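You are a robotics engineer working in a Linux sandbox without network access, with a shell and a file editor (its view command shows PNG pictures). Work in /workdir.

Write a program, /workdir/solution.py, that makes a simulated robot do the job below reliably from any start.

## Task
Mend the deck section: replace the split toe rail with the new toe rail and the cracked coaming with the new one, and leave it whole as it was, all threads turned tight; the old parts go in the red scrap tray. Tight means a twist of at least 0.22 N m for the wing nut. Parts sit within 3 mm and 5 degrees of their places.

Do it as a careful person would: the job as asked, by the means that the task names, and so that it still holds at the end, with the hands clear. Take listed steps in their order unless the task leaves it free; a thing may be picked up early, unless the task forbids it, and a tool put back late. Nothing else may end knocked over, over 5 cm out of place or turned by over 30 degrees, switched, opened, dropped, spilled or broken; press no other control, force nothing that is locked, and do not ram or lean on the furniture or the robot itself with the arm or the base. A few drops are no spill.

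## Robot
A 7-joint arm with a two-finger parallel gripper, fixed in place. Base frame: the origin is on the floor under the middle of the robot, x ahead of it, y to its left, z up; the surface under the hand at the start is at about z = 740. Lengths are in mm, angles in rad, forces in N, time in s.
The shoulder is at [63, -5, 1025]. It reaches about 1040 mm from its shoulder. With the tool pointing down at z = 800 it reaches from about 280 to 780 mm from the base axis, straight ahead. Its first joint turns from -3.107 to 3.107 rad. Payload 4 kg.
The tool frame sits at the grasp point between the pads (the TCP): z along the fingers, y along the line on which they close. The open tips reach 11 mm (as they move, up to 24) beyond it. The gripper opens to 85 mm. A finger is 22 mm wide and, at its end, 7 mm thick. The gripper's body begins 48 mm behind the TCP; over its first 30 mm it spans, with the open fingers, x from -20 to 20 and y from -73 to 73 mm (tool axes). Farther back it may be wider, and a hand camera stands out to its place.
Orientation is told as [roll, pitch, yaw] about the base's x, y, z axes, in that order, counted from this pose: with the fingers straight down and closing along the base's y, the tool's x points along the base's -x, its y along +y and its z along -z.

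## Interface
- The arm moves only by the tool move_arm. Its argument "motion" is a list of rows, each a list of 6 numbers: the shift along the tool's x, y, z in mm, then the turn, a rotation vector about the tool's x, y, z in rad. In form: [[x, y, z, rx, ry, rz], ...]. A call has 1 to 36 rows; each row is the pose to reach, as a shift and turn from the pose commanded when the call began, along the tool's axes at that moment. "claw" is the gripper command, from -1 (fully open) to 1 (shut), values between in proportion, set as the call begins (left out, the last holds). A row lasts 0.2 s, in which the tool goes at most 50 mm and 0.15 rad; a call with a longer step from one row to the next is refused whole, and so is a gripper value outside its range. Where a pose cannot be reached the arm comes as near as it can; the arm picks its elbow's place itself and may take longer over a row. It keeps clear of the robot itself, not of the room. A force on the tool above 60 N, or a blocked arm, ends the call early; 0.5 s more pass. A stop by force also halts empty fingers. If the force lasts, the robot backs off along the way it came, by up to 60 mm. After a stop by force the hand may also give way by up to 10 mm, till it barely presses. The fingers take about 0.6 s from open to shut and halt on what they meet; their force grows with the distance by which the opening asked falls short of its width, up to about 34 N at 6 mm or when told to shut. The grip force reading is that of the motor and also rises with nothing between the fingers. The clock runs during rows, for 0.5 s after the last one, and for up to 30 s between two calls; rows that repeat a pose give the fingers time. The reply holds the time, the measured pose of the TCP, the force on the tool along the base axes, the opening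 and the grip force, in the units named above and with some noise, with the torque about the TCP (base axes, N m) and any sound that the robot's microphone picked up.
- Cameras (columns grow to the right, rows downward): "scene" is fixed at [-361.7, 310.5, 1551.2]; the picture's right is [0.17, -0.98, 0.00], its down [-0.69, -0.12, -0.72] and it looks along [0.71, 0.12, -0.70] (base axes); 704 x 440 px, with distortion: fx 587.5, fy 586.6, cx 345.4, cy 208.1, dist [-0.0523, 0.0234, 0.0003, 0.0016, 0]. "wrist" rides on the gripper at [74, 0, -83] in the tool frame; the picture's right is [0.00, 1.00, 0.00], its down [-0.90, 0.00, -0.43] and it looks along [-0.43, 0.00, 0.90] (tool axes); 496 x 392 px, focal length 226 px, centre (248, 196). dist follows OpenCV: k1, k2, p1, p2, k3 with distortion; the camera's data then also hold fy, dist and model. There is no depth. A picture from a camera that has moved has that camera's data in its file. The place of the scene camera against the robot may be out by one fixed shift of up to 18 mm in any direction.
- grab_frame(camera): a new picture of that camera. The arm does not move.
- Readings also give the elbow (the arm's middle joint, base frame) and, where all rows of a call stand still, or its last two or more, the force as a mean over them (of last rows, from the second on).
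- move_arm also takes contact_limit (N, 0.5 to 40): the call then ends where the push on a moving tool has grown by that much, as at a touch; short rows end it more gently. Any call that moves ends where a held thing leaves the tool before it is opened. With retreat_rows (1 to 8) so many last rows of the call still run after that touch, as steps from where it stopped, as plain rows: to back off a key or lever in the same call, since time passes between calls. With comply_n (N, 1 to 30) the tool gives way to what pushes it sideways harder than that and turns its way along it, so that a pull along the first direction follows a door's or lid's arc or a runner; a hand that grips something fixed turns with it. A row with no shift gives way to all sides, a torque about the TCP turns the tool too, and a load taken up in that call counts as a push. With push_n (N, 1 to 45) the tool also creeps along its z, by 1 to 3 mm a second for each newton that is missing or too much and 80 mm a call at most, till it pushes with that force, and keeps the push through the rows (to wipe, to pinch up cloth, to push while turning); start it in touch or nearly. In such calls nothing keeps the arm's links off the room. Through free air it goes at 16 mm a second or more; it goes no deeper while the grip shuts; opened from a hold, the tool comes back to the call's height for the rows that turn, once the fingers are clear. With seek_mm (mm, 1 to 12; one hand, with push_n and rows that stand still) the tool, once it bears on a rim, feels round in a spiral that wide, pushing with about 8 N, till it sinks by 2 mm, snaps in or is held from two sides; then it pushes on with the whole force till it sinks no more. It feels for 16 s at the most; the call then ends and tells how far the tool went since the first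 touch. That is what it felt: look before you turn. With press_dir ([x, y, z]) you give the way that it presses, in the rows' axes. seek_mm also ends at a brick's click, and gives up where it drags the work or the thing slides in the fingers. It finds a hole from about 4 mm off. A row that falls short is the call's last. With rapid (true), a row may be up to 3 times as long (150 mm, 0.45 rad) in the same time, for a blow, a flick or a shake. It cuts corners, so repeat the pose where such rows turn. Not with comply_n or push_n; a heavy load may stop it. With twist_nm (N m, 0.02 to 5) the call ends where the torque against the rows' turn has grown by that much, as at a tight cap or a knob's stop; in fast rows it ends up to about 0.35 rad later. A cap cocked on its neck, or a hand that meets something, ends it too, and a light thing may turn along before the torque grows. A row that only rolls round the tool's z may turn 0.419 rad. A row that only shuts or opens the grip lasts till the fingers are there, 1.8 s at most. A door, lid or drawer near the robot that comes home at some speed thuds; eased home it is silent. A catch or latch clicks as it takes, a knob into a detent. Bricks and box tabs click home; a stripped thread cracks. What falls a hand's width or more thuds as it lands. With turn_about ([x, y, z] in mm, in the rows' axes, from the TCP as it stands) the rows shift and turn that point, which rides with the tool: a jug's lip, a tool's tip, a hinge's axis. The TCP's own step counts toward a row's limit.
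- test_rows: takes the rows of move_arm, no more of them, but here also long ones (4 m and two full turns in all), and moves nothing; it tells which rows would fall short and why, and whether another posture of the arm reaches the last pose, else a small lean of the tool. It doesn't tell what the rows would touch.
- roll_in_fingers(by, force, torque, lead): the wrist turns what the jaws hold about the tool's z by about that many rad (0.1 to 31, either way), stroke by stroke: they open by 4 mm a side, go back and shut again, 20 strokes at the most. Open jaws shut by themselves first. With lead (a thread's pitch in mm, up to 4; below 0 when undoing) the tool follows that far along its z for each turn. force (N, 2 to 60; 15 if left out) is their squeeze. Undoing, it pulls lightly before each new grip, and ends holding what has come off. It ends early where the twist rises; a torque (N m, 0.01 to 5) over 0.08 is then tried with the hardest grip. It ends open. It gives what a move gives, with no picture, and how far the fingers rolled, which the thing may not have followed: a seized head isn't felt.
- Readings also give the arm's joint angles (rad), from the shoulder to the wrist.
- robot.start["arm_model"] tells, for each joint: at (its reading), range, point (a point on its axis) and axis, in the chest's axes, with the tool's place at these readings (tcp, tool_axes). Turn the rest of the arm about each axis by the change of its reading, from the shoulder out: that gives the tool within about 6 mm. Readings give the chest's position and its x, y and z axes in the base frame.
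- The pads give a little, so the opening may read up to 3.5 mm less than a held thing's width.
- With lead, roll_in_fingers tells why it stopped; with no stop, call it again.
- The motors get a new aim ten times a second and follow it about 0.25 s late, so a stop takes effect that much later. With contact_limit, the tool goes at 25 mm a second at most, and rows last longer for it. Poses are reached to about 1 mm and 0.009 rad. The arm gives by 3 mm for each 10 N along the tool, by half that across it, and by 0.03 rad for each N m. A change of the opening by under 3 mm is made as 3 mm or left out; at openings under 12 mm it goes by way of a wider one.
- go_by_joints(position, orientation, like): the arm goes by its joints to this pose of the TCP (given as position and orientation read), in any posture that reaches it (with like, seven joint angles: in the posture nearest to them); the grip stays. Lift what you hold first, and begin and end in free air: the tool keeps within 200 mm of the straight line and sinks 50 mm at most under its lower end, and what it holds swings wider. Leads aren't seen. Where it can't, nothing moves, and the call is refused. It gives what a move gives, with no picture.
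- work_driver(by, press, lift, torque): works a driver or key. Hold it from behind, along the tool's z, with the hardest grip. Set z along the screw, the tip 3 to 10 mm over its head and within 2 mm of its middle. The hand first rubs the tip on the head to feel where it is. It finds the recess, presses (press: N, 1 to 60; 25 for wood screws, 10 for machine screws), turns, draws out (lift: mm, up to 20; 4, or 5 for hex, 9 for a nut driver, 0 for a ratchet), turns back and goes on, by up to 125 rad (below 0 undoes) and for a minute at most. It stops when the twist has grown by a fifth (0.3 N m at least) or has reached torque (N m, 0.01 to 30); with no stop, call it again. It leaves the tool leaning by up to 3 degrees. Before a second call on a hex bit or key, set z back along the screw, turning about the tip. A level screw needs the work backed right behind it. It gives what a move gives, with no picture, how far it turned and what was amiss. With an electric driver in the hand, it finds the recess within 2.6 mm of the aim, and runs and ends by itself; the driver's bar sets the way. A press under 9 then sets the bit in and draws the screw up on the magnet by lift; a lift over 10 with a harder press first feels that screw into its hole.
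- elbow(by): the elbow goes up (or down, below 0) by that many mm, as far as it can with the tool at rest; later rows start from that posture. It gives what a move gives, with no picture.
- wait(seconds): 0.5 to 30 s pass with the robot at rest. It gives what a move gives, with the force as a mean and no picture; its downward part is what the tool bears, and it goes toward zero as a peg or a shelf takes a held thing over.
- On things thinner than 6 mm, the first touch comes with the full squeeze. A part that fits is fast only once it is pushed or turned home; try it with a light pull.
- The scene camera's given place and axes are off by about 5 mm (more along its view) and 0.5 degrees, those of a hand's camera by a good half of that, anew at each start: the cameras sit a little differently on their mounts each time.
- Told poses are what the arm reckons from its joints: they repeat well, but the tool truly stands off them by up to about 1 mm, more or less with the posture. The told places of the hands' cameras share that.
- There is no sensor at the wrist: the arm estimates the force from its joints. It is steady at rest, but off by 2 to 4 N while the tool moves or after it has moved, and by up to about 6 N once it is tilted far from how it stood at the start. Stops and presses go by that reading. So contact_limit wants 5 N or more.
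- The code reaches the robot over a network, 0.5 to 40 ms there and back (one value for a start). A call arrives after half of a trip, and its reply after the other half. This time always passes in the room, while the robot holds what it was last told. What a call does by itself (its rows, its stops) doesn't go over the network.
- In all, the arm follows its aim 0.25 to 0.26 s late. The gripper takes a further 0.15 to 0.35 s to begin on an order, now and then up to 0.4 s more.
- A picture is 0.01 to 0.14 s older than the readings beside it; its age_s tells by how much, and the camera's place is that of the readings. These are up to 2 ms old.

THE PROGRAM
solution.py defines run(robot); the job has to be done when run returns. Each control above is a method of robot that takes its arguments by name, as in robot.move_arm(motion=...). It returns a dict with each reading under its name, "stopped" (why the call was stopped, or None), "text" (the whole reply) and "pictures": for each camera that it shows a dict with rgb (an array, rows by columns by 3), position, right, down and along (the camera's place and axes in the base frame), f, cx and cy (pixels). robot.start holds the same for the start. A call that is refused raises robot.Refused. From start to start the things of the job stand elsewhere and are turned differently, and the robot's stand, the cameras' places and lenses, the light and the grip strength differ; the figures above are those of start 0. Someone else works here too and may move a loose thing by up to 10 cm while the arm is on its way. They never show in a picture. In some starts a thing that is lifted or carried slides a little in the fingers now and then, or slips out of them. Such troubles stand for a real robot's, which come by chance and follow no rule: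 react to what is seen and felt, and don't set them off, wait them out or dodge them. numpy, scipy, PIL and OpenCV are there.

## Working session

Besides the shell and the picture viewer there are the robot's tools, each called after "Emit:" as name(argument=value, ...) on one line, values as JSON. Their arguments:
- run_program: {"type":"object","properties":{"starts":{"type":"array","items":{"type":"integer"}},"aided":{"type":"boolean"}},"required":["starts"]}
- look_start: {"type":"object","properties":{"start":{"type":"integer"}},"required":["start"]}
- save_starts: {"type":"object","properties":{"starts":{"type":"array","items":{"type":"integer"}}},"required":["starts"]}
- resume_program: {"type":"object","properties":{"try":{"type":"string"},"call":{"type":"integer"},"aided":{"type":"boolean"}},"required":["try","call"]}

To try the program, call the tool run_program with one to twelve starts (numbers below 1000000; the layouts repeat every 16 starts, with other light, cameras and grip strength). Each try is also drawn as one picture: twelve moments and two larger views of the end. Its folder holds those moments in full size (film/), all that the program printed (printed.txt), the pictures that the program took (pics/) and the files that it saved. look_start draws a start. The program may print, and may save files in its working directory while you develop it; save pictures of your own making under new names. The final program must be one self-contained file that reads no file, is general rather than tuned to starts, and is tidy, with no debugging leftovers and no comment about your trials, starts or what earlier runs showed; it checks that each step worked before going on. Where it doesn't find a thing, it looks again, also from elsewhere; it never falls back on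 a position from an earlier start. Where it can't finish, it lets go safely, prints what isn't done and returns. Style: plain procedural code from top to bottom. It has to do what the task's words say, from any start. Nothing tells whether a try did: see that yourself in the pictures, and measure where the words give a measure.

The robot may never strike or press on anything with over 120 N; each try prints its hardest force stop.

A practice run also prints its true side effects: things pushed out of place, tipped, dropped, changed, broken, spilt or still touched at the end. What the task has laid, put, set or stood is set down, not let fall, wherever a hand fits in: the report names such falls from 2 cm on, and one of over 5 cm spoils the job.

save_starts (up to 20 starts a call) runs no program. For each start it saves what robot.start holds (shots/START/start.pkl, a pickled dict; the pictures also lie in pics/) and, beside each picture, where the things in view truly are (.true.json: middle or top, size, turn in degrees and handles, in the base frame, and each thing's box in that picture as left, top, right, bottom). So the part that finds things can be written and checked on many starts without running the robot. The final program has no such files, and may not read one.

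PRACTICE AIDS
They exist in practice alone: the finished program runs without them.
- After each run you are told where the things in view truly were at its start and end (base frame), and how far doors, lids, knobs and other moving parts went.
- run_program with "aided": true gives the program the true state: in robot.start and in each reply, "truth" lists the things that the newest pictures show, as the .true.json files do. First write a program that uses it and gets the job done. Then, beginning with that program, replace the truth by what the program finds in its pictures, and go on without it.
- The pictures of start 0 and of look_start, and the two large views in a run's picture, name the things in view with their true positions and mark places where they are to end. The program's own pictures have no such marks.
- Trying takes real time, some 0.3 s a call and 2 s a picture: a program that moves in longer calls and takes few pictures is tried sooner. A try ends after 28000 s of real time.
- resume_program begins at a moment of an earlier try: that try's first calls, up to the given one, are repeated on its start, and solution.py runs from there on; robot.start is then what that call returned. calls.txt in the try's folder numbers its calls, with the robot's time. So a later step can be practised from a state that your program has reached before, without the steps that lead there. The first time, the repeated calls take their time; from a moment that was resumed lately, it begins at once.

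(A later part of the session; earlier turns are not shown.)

Emit:
run_program(starts=[118,119,120,121,122,123,124,125,126,127,128,129], aided=true)

```text
start 118: the program ran to its end; ended at 1487 s after 830 calls; force stops 0; side effects: none; picture: runs/063_start118/film.png
truly, at the start (base frame, mm): new toe rail middle [247.0, 580.0, 759.0], turned 31.0 degrees; sheet track middle [401.0, 330.0, 825.0], turned -45.0 degrees; new coaming middle [274.0, 756.0, 782.0], turned 50.0 degrees; coaming cap middle [479.0, 408.0, 872.0], turned -45.0 degrees; wing nut middle [330.0, 401.0, 840.0], turned -45.0 degrees; wing nut middle [472.0, 260.0, 840.0], turned -45.0 degrees; wing nut middle [408.0, 479.0, 888.0], turned -45.0 degrees; wing nut middle [549.0, 337.0, 888.0], turned -45.0 degrees; split toe rail middle [401.0, 330.0, 801.0], turned -45.0 degrees; cracked coaming middle [479.0, 408.0, 824.0], turned -45.0 degrees; red scrap tray top [689.0, 173.0, 744.0], turned -45.0 degrees
truly, at the end (base frame, mm): new toe rail middle [401.0, 330.0, 801.0], turned -45.0 degrees; sheet track middle [400.0, 331.0, 825.0], turned -45.0 degrees; new coaming middle [479.0, 408.0, 824.0], turned 135.0 degrees; coaming cap middle [478.0, 409.0, 872.0], turned -45.0 degrees; wing nut middle [330.0, 401.0, 840.0], turned 79.0 degrees; wing nut middle [472.0, 260.0, 840.0], turned 85.0 degrees; wing nut middle [408.0, 479.0, 888.0], turned 76.0 degrees; wing nut middle [549.0, 337.0, 888.0], turned 89.0 degrees; split toe rail middle [664.0, 198.0, 763.0], turned -135.0 degrees; cracked coaming middle [715.0, 149.0, 786.0], turned -135.0 degrees; red scrap tray top [689.0, 173.0, 744.0], turned -45.0 degrees; red scrap tray middle [689.0, 173.0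, 757.0], turned -45.0 degrees
Trouble: the sheet track is not where it seemed to be.
The deck section is mended.

start 119: the program ran to its end; ended at 1504 s after 822 calls; force stops 0; side effects: none; picture: runs/063_start119/film.png
truly, at the start (base frame, mm): new toe rail middle [358.0, 515.0, 759.0], turned 23.0 degrees; sheet track middle [472.0, 260.0, 825.0], turned -45.0 degrees; new coaming middle [208.0, 603.0, 782.0], turned -156.0 degrees; coaming cap middle [549.0, 337.0, 872.0], turned -45.0 degrees; wing nut middle [401.0, 330.0, 840.0], turned -45.0 degrees; wing nut middle [542.0, 189.0, 840.0], turned -45.0 degrees; wing nut middle [479.0, 408.0, 888.0], turned -45.0 degrees; wing nut middle [620.0, 267.0, 888.0], turned -45.0 degrees; split toe rail middle [472.0, 260.0, 801.0], turned -45.0 degrees; cracked coaming middle [549.0, 337.0, 824.0], turned -45.0 degrees; red scrap tray top [760.0, 103.0, 744.0], turned -45.0 degrees
truly, at the end (base frame, mm): new toe rail middle [472.0, 260.0, 801.0], turned -45.0 degrees; sheet track middle [471.0, 260.0, 825.0], turned -45.0 degrees; new coaming middle [549.0, 338.0, 824.0], turned 135.0 degrees; coaming cap middle [549.0, 338.0, 872.0], turned -45.0 degrees; wing nut middle [401.0, 330.0, 840.0], turned 88.0 degrees; wing nut middle [542.0, 189.0, 840.0], turned -102.0 degrees; wing nut middle [479.0, 408.0, 888.0], turned 80.0 degrees; wing nut middle [620.0, 267.0, 888.0], turned 91.0 degrees; split toe rail middle [735.0, 127.0, 763.0], turned 45.0 degrees; cracked coaming middle [785.0, 77.0, 786.0], turned 45.0 degrees; red scrap tray top [760.0, 103.0, 744.0], turned -45.0 degrees
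The deck section is mended.

start 120: the program ran to its end; ended at 1516 s after 826 calls; force stops 0; side effects: none; picture: runs/063_start120/film.png
truly, at the start (base frame, mm): new toe rail middle [325.0, 671.0, 759.0], turned 38.0 degrees; sheet track middle [366.0, 366.0, 825.0], turned -45.0 degrees; new coaming middle [218.0, 755.0, 782.0], turned 23.0 degrees; coaming cap middle [443.0, 443.0, 872.0], turned -45.0 degrees; wing nut middle [295.0, 436.0, 840.0], turned -45.0 degrees; wing nut middle [436.0, 295.0, 840.0], turned -45.0 degrees; wing nut middle [373.0, 514.0, 888.0], turned -45.0 degrees; wing nut middle [514.0, 373.0, 888.0], turned -45.0 degrees; split toe rail middle [366.0, 366.0, 801.0], turned -45.0 degrees; cracked coaming middle [443.0, 443.0, 824.0], turned -45.0 degrees; red scrap tray top [654.0, 209.0, 744.0], turned -45.0 degrees
truly, at the end (base frame, mm): new toe rail middle [365.0, 366.0, 801.0], turned -45.0 degrees; sheet track middle [366.0, 365.0, 825.0], turned -45.0 degrees; new coaming middle [443.0, 444.0, 824.0], turned -45.0 degrees; coaming cap middle [444.0, 443.0, 872.0], turned -45.0 degrees; wing nut middle [295.0, 436.0, 840.0], turned 85.0 degrees; wing nut middle [436.0, 295.0, 840.0], turned 83.0 degrees; wing nut middle [373.0, 514.0, 888.0], turned 79.0 degrees; wing nut middle [514.0, 373.0, 888.0], turned 85.0 degrees; split toe rail middle [627.0, 234.0, 763.0], turned -135.0 degrees; cracked coaming middle [680.0, 184.0, 786.0], turned -135.0 degrees; red scrap tray top [654.0, 209.0, 744.0], turned -45.0 degrees; red scrap tray middle [654.0, 209.0, 757.0], turned -45.0 degrees
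The deck section is mended.

start 121: the program ran to its end; ended at 1498 s after 825 calls; force stops 0; side effects: none; picture: runs/063_start121/film.png
truly, at the start (base frame, mm): new toe rail middle [406.0, 532.0, 759.0], turned 44.0 degrees; sheet track middle [507.0, 295.0, 825.0], turned -45.0 degrees; new coaming middle [350.0, 617.0, 782.0], turned -135.0 degrees; coaming cap middle [585.0, 373.0, 872.0], turned -45.0 degrees; wing nut middle [436.0, 366.0, 840.0], turned -45.0 degrees; wing nut middle [578.0, 224.0, 840.0], turned -45.0 degrees; wing nut middle [514.0, 443.0, 888.0], turned -45.0 degrees; wing nut middle [655.0, 302.0, 888.0], turned -45.0 degrees; split toe rail middle [507.0, 295.0, 801.0], turned -45.0 degrees; cracked coaming middle [585.0, 373.0, 824.0], turned -45.0 degrees; red scrap tray top [795.0, 138.0, 744.0], turned -45.0 degrees
truly, at the end (base frame, mm): new toe rail middle [506.0, 295.0, 801.0], turned -45.0 degrees; sheet track middle [507.0, 295.0, 825.0], turned -45.0 degrees; new coaming middle [585.0, 373.0, 824.0], turned 135.0 degrees; coaming cap middle [585.0, 372.0, 872.0], turned -45.0 degrees; wing nut middle [436.0, 366.0, 840.0], turned 76.0 degrees; wing nut middle [578.0, 224.0, 840.0], turned 81.0 degrees; wing nut middle [514.0, 443.0, 888.0], turned 83.0 degrees; wing nut middle [655.0, 302.0, 888.0], turned 79.0 degrees; split toe rail middle [770.0, 164.0, 763.0], turned 45.0 degrees; cracked coaming middle [821.0, 113.0, 786.0], turned 45.0 degrees; red scrap tray top [796.0, 138.0, 744.0], turned -45.0 degrees
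The deck section is mended.

start 122: the program ran to its end; ended at 1477 s after 824 calls; force stops 0; side effects: none; picture: runs/063_start122/film.png
truly, at the start (base frame, mm): new toe rail middle [200.0, 607.0, 759.0], turned 55.0 degrees; sheet track middle [330.0, 401.0, 825.0], turned -45.0 degrees; new coaming middle [175.0, 765.0, 782.0], turned 54.0 degrees; coaming cap middle [408.0, 479.0, 872.0], turned -45.0 degrees; wing nut middle [260.0, 472.0, 840.0], turned -45.0 degrees; wing nut middle [401.0, 330.0, 840.0], turned -45.0 degrees; wing nut middle [337.0, 549.0, 888.0], turned -45.0 degrees; wing nut middle [479.0, 408.0, 888.0], turned -45.0 degrees; split toe rail middle [330.0, 401.0, 801.0], turned -45.0 degrees; cracked coaming middle [408.0, 479.0, 824.0], turned -45.0 degrees; red scrap tray top [619.0, 244.0, 744.0], turned -45.0 degrees
truly, at the end (base frame, mm): new toe rail middle [331.0, 401.0, 801.0], turned 135.0 degrees; sheet track middle [331.0, 401.0, 825.0], turned -45.0 degrees; new coaming middle [408.0, 479.0, 824.0], turned 135.0 degrees; coaming cap middle [409.0, 479.0, 872.0], turned -45.0 degrees; wing nut middle [260.0, 472.0, 840.0], turned 79.0 degrees; wing nut middle [401.0, 330.0, 840.0], turned -94.0 degrees; wing nut middle [337.0, 549.0, 888.0], turned 82.0 degrees; wing nut middle [479.0, 408.0, 888.0], turned -96.0 degrees; split toe rail middle [594.0, 269.0, 763.0], turned -135.0 degrees; cracked coaming middle [645.0, 219.0, 786.0], turned -135.0 degrees; red scrap tray top [619.0, 244.0, 744.0], turned -45.0 degrees; red scrap tray middle [619.0, 244.0, 757.0], turned -45.0 degrees
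The deck section is mended.

start 123: the program ran to its end; ended at 1530 s after 825 calls; force stops 0; side effects: none; picture: runs/063_start123/film.png
truly, at the start (base frame, mm): new toe rail middle [371.0, 610.0, 759.0], turned 37.0 degrees; sheet track middle [436.0, 366.0, 825.0], turned -45.0 degrees; new coaming middle [221.0, 778.0, 782.0], turned -72.0 degrees; coaming cap middle [514.0, 443.0, 872.0], turned -45.0 degrees; wing nut middle [366.0, 436.0, 840.0], turned -45.0 degrees; wing nut middle [507.0, 295.0, 840.0], turned -45.0 degrees; wing nut middle [443.0, 514.0, 888.0], turned -45.0 degrees; wing nut middle [585.0, 373.0, 888.0], turned -45.0 degrees; split toe rail middle [436.0, 366.0, 801.0], turned -45.0 degrees; cracked coaming middle [514.0, 443.0, 824.0], turned -45.0 degrees; red scrap tray top [725.0, 209.0, 744.0], turned -45.0 degrees; red scrap tray middle [725.0, 209.0, 757.0], turned -45.0 degrees
truly, at the end (base frame, mm): new toe rail middle [437.0, 365.0, 801.0], turned -45.0 degrees; sheet track middle [436.0, 366.0, 825.0], turned -45.0 degrees; new coaming middle [515.0, 443.0, 824.0], turned -45.0 degrees; coaming cap middle [514.0, 444.0, 872.0], turned -45.0 degrees; wing nut middle [366.0, 436.0, 840.0], turned 78.0 degrees; wing nut middle [507.0, 295.0, 840.0], turned -98.0 degrees; wing nut middle [443.0, 514.0, 888.0], turned 83.0 degrees; wing nut middle [585.0, 373.0, 888.0], turned 82.0 degrees; split toe rail middle [699.0, 234.0, 763.0], turned -135.0 degrees; cracked coaming middle [752.0, 185.0, 786.0], turned -134.0 degrees; red scrap tray top [725.0, 209.0, 744.0], turned -45.0 degrees; red scrap tray middle [725.0, 209.0, 757.0], turned -45.0 degrees
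The deck section is mended.

start 124: the program ran to its end; ended at 1484 s after 834 calls; force stops 0; side effects: none; picture: runs/063_start124/film.png
truly, at the start (base frame, mm): new toe rail middle [373.0, 539.0, 759.0], turned 50.0 degrees; sheet track middle [401.0, 260.0, 825.0], turned -45.0 degrees; new coaming middle [231.0, 674.0, 782.0], turned -174.0 degrees; coaming cap middle [479.0, 337.0, 872.0], turned -45.0 degrees; wing nut middle [330.0, 330.0, 840.0], turned -45.0 degrees; wing nut middle [472.0, 189.0, 840.0], turned -45.0 degrees; wing nut middle [408.0, 408.0, 888.0], turned -45.0 degrees; wing nut middle [549.0, 267.0, 888.0], turned -45.0 degrees; split toe rail middle [401.0, 260.0, 801.0], turned -45.0 degrees; cracked coaming middle [479.0, 337.0, 824.0], turned -45.0 degrees; red scrap tray top [689.0, 103.0, 744.0], turned -45.0 degrees
truly, at the end (base frame, mm): new toe rail middle [402.0, 260.0, 801.0], turned -45.0 degrees; sheet track middle [401.0, 260.0, 825.0], turned -45.0 degrees; new coaming middle [478.0, 338.0, 824.0], turned 135.0 degrees; coaming cap middle [479.0, 337.0, 872.0], turned -45.0 degrees; wing nut middle [330.0, 330.0, 840.0], turned 82.0 degrees; wing nut middle [472.0, 189.0, 840.0], turned -95.0 degrees; wing nut middle [408.0, 408.0, 888.0], turned 83.0 degrees; wing nut middle [549.0, 267.0, 888.0], turned -100.0 degrees; split toe rail middle [665.0, 129.0, 763.0], turned 45.0 degrees; cracked coaming middle [718.0, 76.0, 786.0], turned -134.0 degrees; red scrap tray top [689.0, 103.0, 744.0], turned -45.0 degrees; red scrap tray middle [689.0, 103.0, 757.0], turned -45.0 degrees
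Trouble: the sheet track is not where it seemed to be.
The deck section is mended.

start 125: the program ran to its end; ended at 1516 s after 841 calls; force stops 0; side effects: none; picture: runs/063_start125/film.png
truly, at the start (base frame, mm): new toe rail middle [336.0, 603.0, 759.0], turned -136.0 degrees; sheet track middle [401.0, 330.0, 825.0], turned -45.0 degrees; new coaming middle [246.0, 697.0, 782.0], turned 61.0 degrees; coaming cap middle [479.0, 408.0, 872.0], turned -45.0 degrees; wing nut middle [330.0, 401.0, 840.0], turned -45.0 degrees; wing nut middle [472.0, 260.0, 840.0], turned -45.0 degrees; wing nut middle [408.0, 479.0, 888.0], turned -45.0 degrees; wing nut middle [549.0, 337.0, 888.0], turned -45.0 degrees; split toe rail middle [401.0, 330.0, 801.0], turned -45.0 degrees; cracked coaming middle [479.0, 408.0, 824.0], turned -45.0 degrees; red scrap tray top [689.0, 173.0, 744.0], turned -45.0 degrees
truly, at the end (base frame, mm): new toe rail middle [401.0, 331.0, 801.0], turned 135.0 degrees; sheet track middle [400.0, 331.0, 825.0], turned -45.0 degrees; new coaming middle [480.0, 408.0, 824.0], turned 135.0 degrees; coaming cap middle [479.0, 408.0, 872.0], turned -45.0 degrees; wing nut middle [330.0, 401.0, 840.0], turned 83.0 degrees; wing nut middle [472.0, 260.0, 840.0], turned 85.0 degrees; wing nut middle [408.0, 479.0, 888.0], turned 84.0 degrees; wing nut middle [549.0, 337.0, 888.0], turned 84.0 degrees; split toe rail middle [663.0, 198.0, 763.0], turned -135.0 degrees; cracked coaming middle [715.0, 149.0, 786.0], turned -135.0 degrees; red scrap tray top [689.0, 173.0, 744.0], turned -45.0 degrees; red scrap tray middle [689.0, 173.0, 757.0], turned -45.0 degrees
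Trouble: the wing nut 4 slipped out of the fingers.
The deck section is mended.

start 126: the program ran to its end; ended at 1563 s after 864 calls; force stops 0; side effects: none; picture: runs/063_start126/film.png
truly, at the start (base frame, mm): new toe rail middle [368.0, 573.0, 759.0], turned 55.0 degrees; sheet track middle [472.0, 260.0, 825.0], turned -45.0 degrees; new coaming middle [248.0, 620.0, 782.0], turned 41.0 degrees; coaming cap middle [549.0, 337.0, 872.0], turned -45.0 degrees; wing nut middle [401.0, 330.0, 840.0], turned -45.0 degrees; wing nut middle [542.0, 189.0, 840.0], turned -45.0 degrees; wing nut middle [479.0, 408.0, 888.0], turned -45.0 degrees; wing nut middle [620.0, 267.0, 888.0], turned -45.0 degrees; split toe rail middle [472.0, 260.0, 801.0], turned -45.0 degrees; cracked coaming middle [549.0, 337.0, 824.0], turned -45.0 degrees; red scrap tray top [760.0, 103.0, 744.0], turned -45.0 degrees
truly, at the end (base frame, mm): new toe rail middle [472.0, 260.0, 801.0], turned 135.0 degrees; sheet track middle [471.0, 260.0, 825.0], turned -45.0 degrees; new coaming middle [549.0, 338.0, 824.0], turned -45.0 degrees; coaming cap middle [549.0, 338.0, 872.0], turned -45.0 degrees; wing nut middle [401.0, 330.0, 840.0], turned 74.0 degrees; wing nut middle [542.0, 189.0, 840.0], turned -98.0 degrees; wing nut middle [479.0, 408.0, 888.0], turned 85.0 degrees; wing nut middle [620.0, 267.0, 888.0], turned 82.0 degrees; split toe rail middle [735.0, 127.0, 763.0], turned 45.0 degrees; cracked coaming middle [786.0, 78.0, 786.0], turned 45.0 degrees; red scrap tray top [760.0, 103.0, 744.0], turned -45.0 degrees
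Trouble: the wing nut 1 slipped out of the fingers.
Trouble: the sheet track slipped out of the fingers.
The deck section is mended.

start 127: the program ran to its end; ended at 1511 s after 838 calls; force stops 0; side effects: none; picture: runs/063_start127/film.png
truly, at the start (base frame, mm): new toe rail middle [636.0, 208.0, 759.0], turned 2.0 degrees; sheet track middle [567.0, 0.0, 825.0], turned -90.0 degrees; new coaming middle [633.0, 377.0, 782.0], turned -18.0 degrees; coaming cap middle [677.0, 0.0, 872.0], turned -90.0 degrees; wing nut middle [567.0, 100.0, 840.0], turned -90.0 degrees; wing nut middle [567.0, -100.0, 840.0], turned -90.0 degrees; wing nut middle [677.0, 100.0, 888.0], turned -90.0 degrees; wing nut middle [677.0, -100.0, 888.0], turned -90.0 degrees; split toe rail middle [567.0, 0.0, 801.0], turned -90.0 degrees; cracked coaming middle [677.0, 0.0, 824.0], turned -90.0 degrees; red scrap tray top [660.0, -315.0, 744.0], turned -90.0 degrees
truly, at the end (base frame, mm): new toe rail middle [567.0, 1.0, 801.0], turned -90.0 degrees; sheet track middle [567.0, 1.0, 825.0], turned -90.0 degrees; new coaming middle [678.0, 1.0, 824.0], turned -90.0 degrees; coaming cap middle [678.0, 1.0, 872.0], turned -90.0 degrees; wing nut middle [567.0, 100.0, 840.0], turned 34.0 degrees; wing nut middle [567.0, -100.0, 840.0], turned 42.0 degrees; wing nut middle [677.0, 100.0, 888.0], turned 36.0 degrees; wing nut middle [677.0, -100.0, 888.0], turned 43.0 degrees; split toe rail middle [659.0, -264.0, 763.0], turned -180.0 degrees; cracked coaming middle [660.0, -345.0, 786.0], turned -180.0 degrees; red scrap tray top [660.0, -310.0, 744.0], turned -90.0 degrees
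The deck section is mended.

start 128: the program ran to its end; ended at 1500 s after 834 calls; force stops 0; side effects: none; picture: runs/063_start128/film.png
truly, at the start (base frame, mm): new toe rail middle [205.0, 627.0, 759.0], turned 49.0 degrees; sheet track middle [295.0, 366.0, 825.0], turned -45.0 degrees; new coaming middle [156.0, 725.0, 782.0], turned 32.0 degrees; coaming cap middle [373.0, 443.0, 872.0], turned -45.0 degrees; wing nut middle [224.0, 436.0, 840.0], turned -45.0 degrees; wing nut middle [366.0, 295.0, 840.0], turned -45.0 degrees; wing nut middle [302.0, 514.0, 888.0], turned -45.0 degrees; wing nut middle [443.0, 373.0, 888.0], turned -45.0 degrees; split toe rail middle [295.0, 366.0, 801.0], turned -45.0 degrees; cracked coaming middle [373.0, 443.0, 824.0], turned -45.0 degrees; red scrap tray top [583.0, 209.0, 744.0], turned -45.0 degrees
truly, at the end (base frame, mm): new toe rail middle [295.0, 365.0, 801.0], turned 135.0 degrees; sheet track middle [296.0, 365.0, 825.0], turned -45.0 degrees; new coaming middle [373.0, 444.0, 824.0], turned -45.0 degrees; coaming cap middle [373.0, 443.0, 872.0], turned -45.0 degrees; wing nut middle [224.0, 436.0, 840.0], turned 84.0 degrees; wing nut middle [366.0, 295.0, 840.0], turned 90.0 degrees; wing nut middle [302.0, 514.0, 888.0], turned 87.0 degrees; wing nut middle [443.0, 373.0, 888.0], turned 86.0 degrees; split toe rail middle [558.0, 234.0, 763.0], turned -135.0 degrees; cracked coaming middle [609.0, 183.0, 786.0], turned -135.0 degrees; red scrap tray top [583.0, 209.0, 744.0], turned -45.0 degrees; red scrap tray middle [583.0, 209.0, 757.0], turned -45.0 degrees
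Trouble: the wing nut 4 slipped out of the fingers.
The deck section is mended.

start 129: the program ran to its end; ended at 1477 s after 826 calls; force stops 0; side effects: none; picture: runs/063_start129/film.png
truly, at the start (base frame, mm): new toe rail middle [271.0, 483.0, 759.0], turned 47.0 degrees; sheet track middle [401.0, 260.0, 825.0], turned -45.0 degrees; new coaming middle [276.0, 670.0, 782.0], turned 67.0 degrees; coaming cap middle [479.0, 337.0, 872.0], turned -45.0 degrees; wing nut middle [330.0, 330.0, 840.0], turned -45.0 degrees; wing nut middle [472.0, 189.0, 840.0], turned -45.0 degrees; wing nut middle [408.0, 408.0, 888.0], turned -45.0 degrees; wing nut middle [549.0, 267.0, 888.0], turned -45.0 degrees; split toe rail middle [401.0, 260.0, 801.0], turned -45.0 degrees; cracked coaming middle [479.0, 337.0, 824.0], turned -45.0 degrees; red scrap tray top [689.0, 103.0, 744.0], turned -45.0 degrees
truly, at the end (base frame, mm): new toe rail middle [401.0, 260.0, 801.0], turned -45.0 degrees; sheet track middle [402.0, 260.0, 825.0], turned -45.0 degrees; new coaming middle [480.0, 338.0, 824.0], turned 135.0 degrees; coaming cap middle [479.0, 337.0, 872.0], turned -45.0 degrees; wing nut middle [330.0, 330.0, 840.0], turned 83.0 degrees; wing nut middle [472.0, 189.0, 840.0], turned -96.0 degrees; wing nut middle [408.0, 408.0, 888.0], turned 83.0 degrees; wing nut middle [549.0, 267.0, 888.0], turned -98.0 degrees; split toe rail middle [665.0, 128.0, 763.0], turned 45.0 degrees; cracked coaming middle [718.0, 78.0, 786.0], turned -135.0 degrees; red scrap tray top [689.0, 103.0, 744.0], turned -45.0 degrees; red scrap tray middle [689.0, 103.0, 757.0], turned -45.0 degrees
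The deck section is mended.
```

```bash
cd /workdir; ls runs | cut -d_ -f1 | uniq -c | awk '$1>=4{printf "%s:%s ",$2,$1}'; echo; for b in $(ls runs | cut -d_ -f1 | uniq -c | awk '$1>=4{print $2}'); do cat runs/${b}_*/printed.txt; done | grep Trouble | sed 's/nut [0-9]/nut/' | sort | uniq -c | sort -rn; for b in $(ls runs | cut -d_ -f1 | uniq -c | awk '$1>=4{print $2}'); do grep -l "\(coaming\|rail\|cap\) \(slipped\|tipped\)" runs/${b}_*/printed.txt; done | while read f; do echo $f $(grep -h "\(coaming\|rail\|cap\) \(slipped\|tipped\)\|mended" $f | sed 's/Trouble: the//; s/out of the fingers//'); done
```

```text
030:6 031:6 032:4 035:12 036:6 037:6 041:4 047:12 049:12 050:6 051:12 055:12 058:12 063:12 
     31 Trouble: the wing nut slipped out of the fingers.
     16 Trouble: TESTDROP cracked coaming.
     15 Trouble: the fingers cannot get at the cracked coaming.
     15 Trouble: TESTDROP sheet track.
     14 Trouble: the arm was stopped on its way: out of reach.
     12 Trouble: the new toe rail is not where it seemed to be.
     12 Trouble: the fingers cannot get at the wing nut.
     10 Trouble: the wing nut is not where it seemed to be.
     10 Trouble: the scrap tray was not found.
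      9 Trouble: the sheet track slipped out of the fingers.
      9 Trouble: the sheet track is not where it seemed to be.
      9 Trouble: the fingers cannot get at the sheet track.
      9 Trouble: TESTDROP split toe rail.
      8 Trouble: the new coaming does not come to lie where it can be gripped.
      8 Trouble: TESTDROP new toe rail.
      7 Trouble: the cracked coaming slipped out of the fingers.
      6 Trouble: the fingers struck something at the new toe rail.
      6 Trouble: TESTDROP new coaming.
      5 Trouble: the fingers cannot get at the new coaming.
      5 Trouble: the cracked coaming does not come to lie where it can be gripped.
      5 Trouble: something is in the way under the new toe rail.
      4 Trouble: the new toe rail slipped out of the fingers.
      4 Trouble: the new toe rail does not come to lie where it can be gripped.
      4 Trouble: the new coaming slipped out of the fingers.
      4 Trouble: the cracked coaming was not found.
      3 Trouble: the fingers cannot get at the coaming cap.
      2 Trouble: the split toe rail slipped out of the fingers.
      2 Trouble: the new toe rail tipped in the fingers.
      2 Trouble: the fingers struck something at the wing nut.
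      2 Trouble: the coaming cap slipped out of the fingers.
      2 Trouble: row 1 steps farther than a row can; nothing moved.
      1 Trouble: the wing nut does not turn.
      1 Trouble: the wing nut does not come to lie where it can be gripped.
      1 Trouble: the sheet track was not found.
      1 Trouble: the new toe rail does not go over its studs.
      1 Trouble: the fingers cannot get at the new toe rail.
      1 Trouble: the cracked coaming is not where it seemed to be.
      1 Trouble: something is in the way under the sheet track.
runs/031_start39/printed.txt new toe rail tipped in the fingers. new toe rail slipped . new toe rail tipped in the fingers.
runs/031_start47/printed.txt new toe rail slipped .
runs/032_start39/printed.txt new toe rail slipped . The deck section is mended.
runs/035_start51/printed.txt coaming cap slipped . The deck section is mended.
runs/036_start48/printed.txt cracked coaming slipped . cracked coaming slipped .
runs/036_start50/printed.txt new coaming slipped . The deck section is mended.
runs/037_start48/printed.txt cracked coaming slipped . cracked coaming slipped .
runs/037_start49/printed.txt new toe rail slipped . cracked coaming slipped . cracked coaming slipped .
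runs/047_start60/printed.txt new coaming slipped . The deck section is mended.
runs/050_start11/printed.txt new coaming slipped . The deck section is mended.
runs/050_start75/printed.txt split toe rail slipped . The deck section is mended.
runs/051_start92/printed.txt new coaming slipped . The deck section is mended.
runs/055_start105/printed.txt coaming cap slipped . The deck section is mended.
runs/058_start112/printed.txt cracked coaming slipped . The deck section is mended.
runs/058_start113/printed.txt split toe rail slipped . The deck section is mended.
```

```bash
cd /workdir; rm -rf runs/03[0-9]_* runs/04[0-6]_* runs/048_*; for d in runs/063_* runs/055_* runs/050_*; do rm -rf $d/pics; done; du -sh runs
```

```text
9.4G	runs
```

Emit:
run_program(starts=[130,131,132,133,134,135,136,137,138,139,140,141], aided=true)

```text
start 130: the program ran to its end; ended at 1538 s after 871 calls; force stops 0; side effects: none; picture: runs/064_start130/film.png
truly, at the start (base frame, mm): new toe rail middle [270.0, 567.0, 759.0], turned -160.0 degrees; sheet track middle [401.0, 330.0, 825.0], turned -45.0 degrees; new coaming middle [159.0, 674.0, 782.0], turned 36.0 degrees; coaming cap middle [479.0, 408.0, 872.0], turned -45.0 degrees; wing nut middle [330.0, 401.0, 840.0], turned -45.0 degrees; wing nut middle [472.0, 260.0, 840.0], turned -45.0 degrees; wing nut middle [408.0, 479.0, 888.0], turned -45.0 degrees; wing nut middle [549.0, 337.0, 888.0], turned -45.0 degrees; split toe rail middle [401.0, 330.0, 801.0], turned -45.0 degrees; cracked coaming middle [479.0, 408.0, 824.0], turned -45.0 degrees; red scrap tray top [689.0, 173.0, 744.0], turned -45.0 degrees
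truly, at the end (base frame, mm): new toe rail middle [400.0, 331.0, 801.0], turned 135.0 degrees; sheet track middle [400.0, 331.0, 825.0], turned -45.0 degrees; new coaming middle [478.0, 409.0, 824.0], turned -45.0 degrees; coaming cap middle [478.0, 409.0, 872.0], turned -45.0 degrees; wing nut middle [330.0, 401.0, 840.0], turned 75.0 degrees; wing nut middle [472.0, 260.0, 840.0], turned 77.0 degrees; wing nut middle [408.0, 479.0, 888.0], turned 81.0 degrees; wing nut middle [549.0, 337.0, 888.0], turned 80.0 degrees; split toe rail middle [663.0, 198.0, 763.0], turned -135.0 degrees; cracked coaming middle [715.0, 147.0, 786.0], turned -135.0 degrees; red scrap tray top [689.0, 173.0, 744.0], turned -45.0 degrees; red scrap tray middle [689.0, 173.0, 757.0], turned -45.0 degrees
Trouble: the wing nut 2 slipped out of the fingers.
Trouble: the wing nut 4 slipped out of the fingers.
Trouble: the coaming cap slipped out of the fingers.
The deck section is mended.

start 131: the program ran to its end; ended at 1497 s after 823 calls; force stops 0; side effects: none; picture: runs/064_start131/film.png
truly, at the start (base frame, mm): new toe rail middle [260.0, 457.0, 759.0], turned 37.0 degrees; sheet track middle [401.0, 260.0, 825.0], turned -45.0 degrees; new coaming middle [136.0, 624.0, 782.0], turned 57.0 degrees; coaming cap middle [479.0, 337.0, 872.0], turned -45.0 degrees; wing nut middle [330.0, 330.0, 840.0], turned -45.0 degrees; wing nut middle [472.0, 189.0, 840.0], turned -45.0 degrees; wing nut middle [408.0, 408.0, 888.0], turned -45.0 degrees; wing nut middle [549.0, 267.0, 888.0], turned -45.0 degrees; split toe rail middle [401.0, 260.0, 801.0], turned -45.0 degrees; cracked coaming middle [479.0, 337.0, 824.0], turned -45.0 degrees;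 red scrap tray top [689.0, 103.0, 744.0], turned -45.0 degrees
truly, at the end (base frame, mm): new toe rail middle [400.0, 260.0, 801.0], turned -45.0 degrees; sheet track middle [401.0, 260.0, 825.0], turned -45.0 degrees; new coaming middle [479.0, 337.0, 824.0], turned 135.0 degrees; coaming cap middle [478.0, 338.0, 872.0], turned -45.0 degrees; wing nut middle [330.0, 330.0, 840.0], turned 69.0 degrees; wing nut middle [472.0, 189.0, 840.0], turned -95.0 degrees; wing nut middle [408.0, 408.0, 888.0], turned 79.0 degrees; wing nut middle [549.0, 267.0, 888.0], turned -107.0 degrees; split toe rail middle [664.0, 127.0, 763.0], turned 45.0 degrees; cracked coaming middle [715.0, 76.0, 786.0], turned -135.0 degrees; red scrap tray top [689.0, 103.0, 744.0], turned -45.0 degrees; red scrap tray middle [689.0, 103.0, 757.0], turned -45.0 degrees
The deck section is mended.

start 132: the program ran to its end; ended at 1956 s after 1079 calls; force stops 0; side effects: none; picture: runs/064_start132/film.png
truly, at the start (base frame, mm): new toe rail middle [181.0, 524.0, 759.0], turned -52.0 degrees; sheet track middle [401.0, 401.0, 825.0], turned -45.0 degrees; new coaming middle [302.0, 805.0, 782.0], turned 89.0 degrees; coaming cap middle [479.0, 479.0, 872.0], turned -45.0 degrees; wing nut middle [330.0, 472.0, 840.0], turned -45.0 degrees; wing nut middle [472.0, 330.0, 840.0], turned -45.0 degrees; wing nut middle [408.0, 549.0, 888.0], turned -45.0 degrees; wing nut middle [549.0, 408.0, 888.0], turned -45.0 degrees; split toe rail middle [401.0, 401.0, 801.0], turned -45.0 degrees; cracked coaming middle [479.0, 479.0, 824.0], turned -45.0 degrees; red scrap tray top [689.0, 244.0, 744.0], turned -45.0 degrees
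truly, at the end (base frame, mm): new toe rail middle [401.0, 401.0, 801.0], turned -45.0 degrees; sheet track middle [401.0, 401.0, 825.0], turned -45.0 degrees; new coaming middle [479.0, 478.0, 824.0], turned 135.0 degrees; coaming cap middle [479.0, 478.0, 872.0], turned -45.0 degrees; wing nut middle [330.0, 472.0, 840.0], turned 79.0 degrees; wing nut middle [472.0, 330.0, 840.0], turned -105.0 degrees; wing nut middle [408.0, 549.0, 888.0], turned -96.0 degrees; wing nut middle [549.0, 408.0, 888.0], turned -95.0 degrees; split toe rail middle [664.0, 270.0, 763.0], turned -135.0 degrees; cracked coaming middle [715.0, 220.0, 786.0], turned -135.0 degrees; red scrap tray top [689.0, 244.0, 744.0], turned -45.0 degrees; red scrap tray middle [689.0, 244.0, 757.0], turned -45.0 degrees
Trouble: the wing nut 4 does not come off.
Trouble: the wing nut 4 does not come off.
The deck section is mended.

start 133: the program ran to its end; ended at 1478 s after 822 calls; force stops 0; side effects: none; picture: runs/064_start133/film.png
truly, at the start (base frame, mm): new toe rail middle [254.0, 566.0, 759.0], turned 43.0 degrees; sheet track middle [401.0, 330.0, 825.0], turned -45.0 degrees; new coaming middle [195.0, 698.0, 782.0], turned 78.0 degrees; coaming cap middle [479.0, 408.0, 872.0], turned -45.0 degrees; wing nut middle [330.0, 401.0, 840.0], turned -45.0 degrees; wing nut middle [472.0, 260.0, 840.0], turned -45.0 degrees; wing nut middle [408.0, 479.0, 888.0], turned -45.0 degrees; wing nut middle [549.0, 337.0, 888.0], turned -45.0 degrees; split toe rail middle [401.0, 330.0, 801.0], turned -45.0 degrees; cracked coaming middle [479.0, 408.0, 824.0], turned -45.0 degrees; red scrap tray top [689.0, 173.0, 744.0], turned -45.0 degrees
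truly, at the end (base frame, mm): new toe rail middle [402.0, 330.0, 801.0], turned -45.0 degrees; sheet track middle [401.0, 331.0, 825.0], turned -45.0 degrees; new coaming middle [479.0, 407.0, 824.0], turned 135.0 degrees; coaming cap middle [479.0, 408.0, 872.0], turned -45.0 degrees; wing nut middle [330.0, 401.0, 840.0], turned 70.0 degrees; wing nut middle [472.0, 260.0, 840.0], turned 88.0 degrees; wing nut middle [408.0, 479.0, 888.0], turned 83.0 degrees; wing nut middle [549.0, 337.0, 888.0], turned 92.0 degrees; split toe rail middle [663.0, 199.0, 763.0], turned -135.0 degrees; cracked coaming middle [714.0, 148.0, 786.0], turned -135.0 degrees; red scrap tray top [689.0, 173.0, 744.0], turned -45.0 degrees; red scrap tray middle [689.0, 173.0, 757.0], turned -45.0 degrees
The deck section is mended.

start 134: the program ran to its end; ended at 1522 s after 823 calls; force stops 0; side effects: none; picture: runs/064_start134/film.png
truly, at the start (base frame, mm): new toe rail middle [247.0, 580.0, 759.0], turned 31.0 degrees; sheet track middle [401.0, 330.0, 825.0], turned -45.0 degrees; new coaming middle [274.0, 756.0, 782.0], turned 50.0 degrees; coaming cap middle [479.0, 408.0, 872.0], turned -45.0 degrees; wing nut middle [330.0, 401.0, 840.0], turned -45.0 degrees; wing nut middle [472.0, 260.0, 840.0], turned -45.0 degrees; wing nut middle [408.0, 479.0, 888.0], turned -45.0 degrees; wing nut middle [549.0, 337.0, 888.0], turned -45.0 degrees; split toe rail middle [401.0, 330.0, 801.0], turned -45.0 degrees; cracked coaming middle [479.0, 408.0, 824.0], turned -45.0 degrees; red scrap tray top [689.0, 173.0, 744.0], turned -45.0 degrees
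truly, at the end (base frame, mm): new toe rail middle [401.0, 331.0, 801.0], turned -45.0 degrees; sheet track middle [400.0, 331.0, 825.0], turned -45.0 degrees; new coaming middle [480.0, 408.0, 824.0], turned 135.0 degrees; coaming cap middle [478.0, 409.0, 872.0], turned -45.0 degrees; wing nut middle [330.0, 401.0, 840.0], turned 80.0 degrees; wing nut middle [472.0, 260.0, 840.0], turned 85.0 degrees; wing nut middle [408.0, 479.0, 888.0], turned 82.0 degrees; wing nut middle [549.0, 337.0, 888.0], turned 87.0 degrees; split toe rail middle [664.0, 199.0, 763.0], turned -135.0 degrees; cracked coaming middle [715.0, 149.0, 786.0], turned -135.0 degrees; red scrap tray top [689.0, 173.0, 744.0], turned -45.0 degrees; red scrap tray middle [689.0, 173.0, 757.0], turned -45.0 degrees
The deck section is mended.

start 135: the program ran to its end; ended at 1472 s after 823 calls; force stops 0; side effects: none; picture: runs/064_start135/film.png
truly, at the start (base frame, mm): new toe rail middle [358.0, 515.0, 759.0], turned 23.0 degrees; sheet track middle [472.0, 260.0, 825.0], turned -45.0 degrees; new coaming middle [208.0, 603.0, 782.0], turned -156.0 degrees; coaming cap middle [549.0, 337.0, 872.0], turned -45.0 degrees; wing nut middle [401.0, 330.0, 840.0], turned -45.0 degrees; wing nut middle [542.0, 189.0, 840.0], turned -45.0 degrees; wing nut middle [479.0, 408.0, 888.0], turned -45.0 degrees; wing nut middle [620.0, 267.0, 888.0], turned -45.0 degrees; split toe rail middle [472.0, 260.0, 801.0], turned -45.0 degrees; cracked coaming middle [549.0, 337.0, 824.0], turned -45.0 degrees; red scrap tray top [760.0, 103.0, 744.0], turned -45.0 degrees
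truly, at the end (base frame, mm): new toe rail middle [472.0, 260.0, 801.0], turned -45.0 degrees; sheet track middle [472.0, 259.0, 825.0], turned -45.0 degrees; new coaming middle [550.0, 337.0, 824.0], turned 135.0 degrees; coaming cap middle [550.0, 337.0, 872.0], turned -45.0 degrees; wing nut middle [401.0, 330.0, 840.0], turned 79.0 degrees; wing nut middle [542.0, 189.0, 840.0], turned -97.0 degrees; wing nut middle [479.0, 408.0, 888.0], turned 85.0 degrees; wing nut middle [620.0, 267.0, 888.0], turned 86.0 degrees; split toe rail middle [734.0, 128.0, 763.0], turned 45.0 degrees; cracked coaming middle [785.0, 79.0, 786.0], turned 45.0 degrees; red scrap tray top [760.0, 103.0, 744.0], turned -45.0 degrees
The deck section is mended.

start 136: the program ran to its end; ended at 1553 s after 857 calls; force stops 0; side effects: none; picture: runs/064_start136/film.png
truly, at the start (base frame, mm): new toe rail middle [325.0, 671.0, 759.0], turned 38.0 degrees; sheet track middle [366.0, 366.0, 825.0], turned -45.0 degrees; new coaming middle [218.0, 755.0, 782.0], turned 23.0 degrees; coaming cap middle [443.0, 443.0, 872.0], turned -45.0 degrees; wing nut middle [295.0, 436.0, 840.0], turned -45.0 degrees; wing nut middle [436.0, 295.0, 840.0], turned -45.0 degrees; wing nut middle [373.0, 514.0, 888.0], turned -45.0 degrees; wing nut middle [514.0, 373.0, 888.0], turned -45.0 degrees; split toe rail middle [366.0, 366.0, 801.0], turned -45.0 degrees; cracked coaming middle [443.0, 443.0, 824.0], turned -45.0 degrees; red scrap tray top [654.0, 209.0, 744.0], turned -45.0 degrees
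truly, at the end (base frame, mm): new toe rail middle [365.0, 366.0, 801.0], turned -45.0 degrees; sheet track middle [366.0, 365.0, 825.0], turned -45.0 degrees; new coaming middle [443.0, 444.0, 824.0], turned -45.0 degrees; coaming cap middle [444.0, 443.0, 872.0], turned -45.0 degrees; wing nut middle [295.0, 436.0, 840.0], turned 82.0 degrees; wing nut middle [436.0, 295.0, 840.0], turned 83.0 degrees; wing nut middle [373.0, 514.0, 888.0], turned 86.0 degrees; wing nut middle [514.0, 373.0, 888.0], turned 86.0 degrees; split toe rail middle [630.0, 233.0, 763.0], turned -135.0 degrees; cracked coaming middle [680.0, 183.0, 786.0], turned -135.0 degrees; red scrap tray top [654.0, 209.0, 744.0], turned -45.0 degrees; red scrap tray middle [654.0, 209.0, 757.0], turned -45.0 degrees
Trouble: the wing nut 2 slipped out of the fingers.
The deck section is mended.

start 137: the program ran to its end; ended at 1476 s after 820 calls; force stops 0; side effects: none; picture: runs/064_start137/film.png
truly, at the start (base frame, mm): new toe rail middle [406.0, 532.0, 759.0], turned 44.0 degrees; sheet track middle [507.0, 295.0, 825.0], turned -45.0 degrees; new coaming middle [350.0, 617.0, 782.0], turned -135.0 degrees; coaming cap middle [585.0, 373.0, 872.0], turned -45.0 degrees; wing nut middle [436.0, 366.0, 840.0], turned -45.0 degrees; wing nut middle [578.0, 224.0, 840.0], turned -45.0 degrees; wing nut middle [514.0, 443.0, 888.0], turned -45.0 degrees; wing nut middle [655.0, 302.0, 888.0], turned -45.0 degrees; split toe rail middle [507.0, 295.0, 801.0], turned -45.0 degrees; cracked coaming middle [585.0, 373.0, 824.0], turned -45.0 degrees; red scrap tray top [795.0, 138.0, 744.0], turned -45.0 degrees
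truly, at the end (base frame, mm): new toe rail middle [508.0, 295.0, 801.0], turned -45.0 degrees; sheet track middle [506.0, 295.0, 825.0], turned -45.0 degrees; new coaming middle [585.0, 373.0, 824.0], turned 135.0 degrees; coaming cap middle [585.0, 373.0, 872.0], turned -45.0 degrees; wing nut middle [436.0, 366.0, 840.0], turned 79.0 degrees; wing nut middle [578.0, 224.0, 840.0], turned 85.0 degrees; wing nut middle [514.0, 443.0, 888.0], turned 84.0 degrees; wing nut middle [655.0, 302.0, 888.0], turned 86.0 degrees; split toe rail middle [771.0, 164.0, 763.0], turned 45.0 degrees; cracked coaming middle [821.0, 113.0, 786.0], turned 45.0 degrees; red scrap tray top [796.0, 138.0, 744.0], turned -45.0 degrees
The deck section is mended.

start 138: the program ran to its end; ended at 1526 s after 832 calls; force stops 0; side effects: none; picture: runs/064_start138/film.png
truly, at the start (base frame, mm): new toe rail middle [200.0, 607.0, 759.0], turned 55.0 degrees; sheet track middle [330.0, 401.0, 825.0], turned -45.0 degrees; new coaming middle [175.0, 765.0, 782.0], turned 54.0 degrees; coaming cap middle [408.0, 479.0, 872.0], turned -45.0 degrees; wing nut middle [260.0, 472.0, 840.0], turned -45.0 degrees; wing nut middle [401.0, 330.0, 840.0], turned -45.0 degrees; wing nut middle [337.0, 549.0, 888.0], turned -45.0 degrees; wing nut middle [479.0, 408.0, 888.0], turned -45.0 degrees; split toe rail middle [330.0, 401.0, 801.0], turned -45.0 degrees; cracked coaming middle [408.0, 479.0, 824.0], turned -45.0 degrees; red scrap tray top [619.0, 244.0, 744.0], turned -45.0 degrees; red scrap tray middle [619.0, 244.0, 757.0], turned -45.0 degrees
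truly, at the end (base frame, mm): new toe rail middle [331.0, 401.0, 801.0], turned 135.0 degrees; sheet track middle [331.0, 400.0, 825.0], turned -45.0 degrees; new coaming middle [409.0, 478.0, 824.0], turned 135.0 degrees; coaming cap middle [409.0, 478.0, 872.0], turned -45.0 degrees; wing nut middle [260.0, 472.0, 840.0], turned 78.0 degrees; wing nut middle [401.0, 330.0, 840.0], turned -99.0 degrees; wing nut middle [337.0, 549.0, 888.0], turned 87.0 degrees; wing nut middle [479.0, 408.0, 888.0], turned -92.0 degrees; split toe rail middle [593.0, 270.0, 763.0], turned -135.0 degrees; cracked coaming middle [643.0, 218.0, 786.0], turned -135.0 degrees; red scrap tray top [619.0, 244.0, 744.0], turned -45.0 degrees; red scrap tray middle [619.0, 244.0, 757.0], turned -45.0 degrees
The deck section is mended.

start 139: the program ran to its end; ended at 1584 s after 858 calls; force stops 0; side effects: none; picture: runs/064_start139/film.png
truly, at the start (base frame, mm): new toe rail middle [371.0, 610.0, 759.0], turned 37.0 degrees; sheet track middle [436.0, 366.0, 825.0], turned -45.0 degrees; new coaming middle [221.0, 778.0, 782.0], turned -72.0 degrees; coaming cap middle [514.0, 443.0, 872.0], turned -45.0 degrees; wing nut middle [366.0, 436.0, 840.0], turned -45.0 degrees; wing nut middle [507.0, 295.0, 840.0], turned -45.0 degrees; wing nut middle [443.0, 514.0, 888.0], turned -45.0 degrees; wing nut middle [585.0, 373.0, 888.0], turned -45.0 degrees; split toe rail middle [436.0, 366.0, 801.0], turned -45.0 degrees; cracked coaming middle [514.0, 443.0, 824.0], turned -45.0 degrees; red scrap tray top [725.0, 209.0, 744.0], turned -45.0 degrees
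truly, at the end (base frame, mm): new toe rail middle [437.0, 366.0, 801.0], turned -45.0 degrees; sheet track middle [436.0, 366.0, 825.0], turned -45.0 degrees; new coaming middle [514.0, 444.0, 824.0], turned -45.0 degrees; coaming cap middle [515.0, 444.0, 872.0], turned -45.0 degrees; wing nut middle [366.0, 436.0, 840.0], turned 85.0 degrees; wing nut middle [507.0, 295.0, 840.0], turned -107.0 degrees; wing nut middle [443.0, 514.0, 888.0], turned 79.0 degrees; wing nut middle [585.0, 373.0, 888.0], turned -91.0 degrees; split toe rail middle [698.0, 233.0, 763.0], turned -135.0 degrees; cracked coaming middle [751.0, 183.0, 786.0], turned -135.0 degrees; red scrap tray top [725.0, 209.0, 744.0], turned -45.0 degrees; red scrap tray middle [725.0, 209.0, 757.0], turned -45.0 degrees
Trouble: the wing nut 3 slipped out of the fingers.
The deck section is mended.

start 140: the program ran to its end; ended at 1539 s after 860 calls; force stops 0; side effects: none; picture: runs/064_start140/film.png
truly, at the start (base frame, mm): new toe rail middle [373.0, 539.0, 759.0], turned 50.0 degrees; sheet track middle [401.0, 260.0, 825.0], turned -45.0 degrees; new coaming middle [231.0, 674.0, 782.0], turned -174.0 degrees; coaming cap middle [479.0, 337.0, 872.0], turned -45.0 degrees; wing nut middle [330.0, 330.0, 840.0], turned -45.0 degrees; wing nut middle [472.0, 189.0, 840.0], turned -45.0 degrees; wing nut middle [408.0, 408.0, 888.0], turned -45.0 degrees; wing nut middle [549.0, 267.0, 888.0], turned -45.0 degrees; split toe rail middle [401.0, 260.0, 801.0], turned -45.0 degrees; cracked coaming middle [479.0, 337.0, 824.0], turned -45.0 degrees; red scrap tray top [689.0, 103.0, 744.0], turned -45.0 degrees; red scrap tray middle [689.0, 103.0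, 757.0], turned -45.0 degrees
truly, at the end (base frame, mm): new toe rail middle [401.0, 260.0, 801.0], turned -45.0 degrees; sheet track middle [400.0, 260.0, 825.0], turned -45.0 degrees; new coaming middle [479.0, 338.0, 824.0], turned 135.0 degrees; coaming cap middle [478.0, 338.0, 872.0], turned -45.0 degrees; wing nut middle [330.0, 330.0, 840.0], turned 82.0 degrees; wing nut middle [472.0, 189.0, 840.0], turned -99.0 degrees; wing nut middle [408.0, 408.0, 888.0], turned 83.0 degrees; wing nut middle [549.0, 267.0, 888.0], turned -94.0 degrees; split toe rail middle [664.0, 128.0, 763.0], turned 45.0 degrees; cracked coaming middle [714.0, 77.0, 786.0], turned -135.0 degrees; red scrap tray top [689.0, 103.0, 744.0], turned -45.0 degrees; red scrap tray middle [689.0, 103.0, 757.0], turned -45.0 degrees
Trouble: the wing nut 1 slipped out of the fingers.
Trouble: the wing nut 3 is not where it seemed to be.
The deck section is mended.

start 141: the program ran to its end; ended at 1572 s after 894 calls; force stops 0; side effects: none; picture: runs/064_start141/film.png
truly, at the start (base frame, mm): new toe rail middle [336.0, 603.0, 759.0], turned -136.0 degrees; sheet track middle [401.0, 330.0, 825.0], turned -45.0 degrees; new coaming middle [246.0, 697.0, 782.0], turned 61.0 degrees; coaming cap middle [479.0, 408.0, 872.0], turned -45.0 degrees; wing nut middle [330.0, 401.0, 840.0], turned -45.0 degrees; wing nut middle [472.0, 260.0, 840.0], turned -45.0 degrees; wing nut middle [408.0, 479.0, 888.0], turned -45.0 degrees; wing nut middle [549.0, 337.0, 888.0], turned -45.0 degrees; split toe rail middle [401.0, 330.0, 801.0], turned -45.0 degrees; cracked coaming middle [479.0, 408.0, 824.0], turned -45.0 degrees; red scrap tray top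 [689.0, 173.0, 744.0], turned -45.0 degrees
truly, at the end (base frame, mm): new toe rail middle [401.0, 331.0, 801.0], turned 135.0 degrees; sheet track middle [401.0, 331.0, 825.0], turned -45.0 degrees; new coaming middle [480.0, 408.0, 824.0], turned 135.0 degrees; coaming cap middle [478.0, 409.0, 872.0], turned -45.0 degrees; wing nut middle [330.0, 401.0, 840.0], turned 81.0 degrees; wing nut middle [472.0, 260.0, 840.0], turned 83.0 degrees; wing nut middle [408.0, 479.0, 888.0], turned 77.0 degrees; wing nut middle [549.0, 337.0, 888.0], turned -97.0 degrees; split toe rail middle [664.0, 199.0, 763.0], turned -135.0 degrees; cracked coaming middle [715.0, 149.0, 786.0], turned -135.0 degrees; red scrap tray top [689.0, 173.0, 744.0], turned -45.0 degrees; red scrap tray middle [689.0, 173.0, 757.0], turned -45.0 degrees
Trouble: the wing nut 1 is not where it seemed to be.
Trouble: the wing nut 3 slipped out of the fingers.
Trouble: the wing nut 3 slipped out of the fingers.
The deck section is mended.
```

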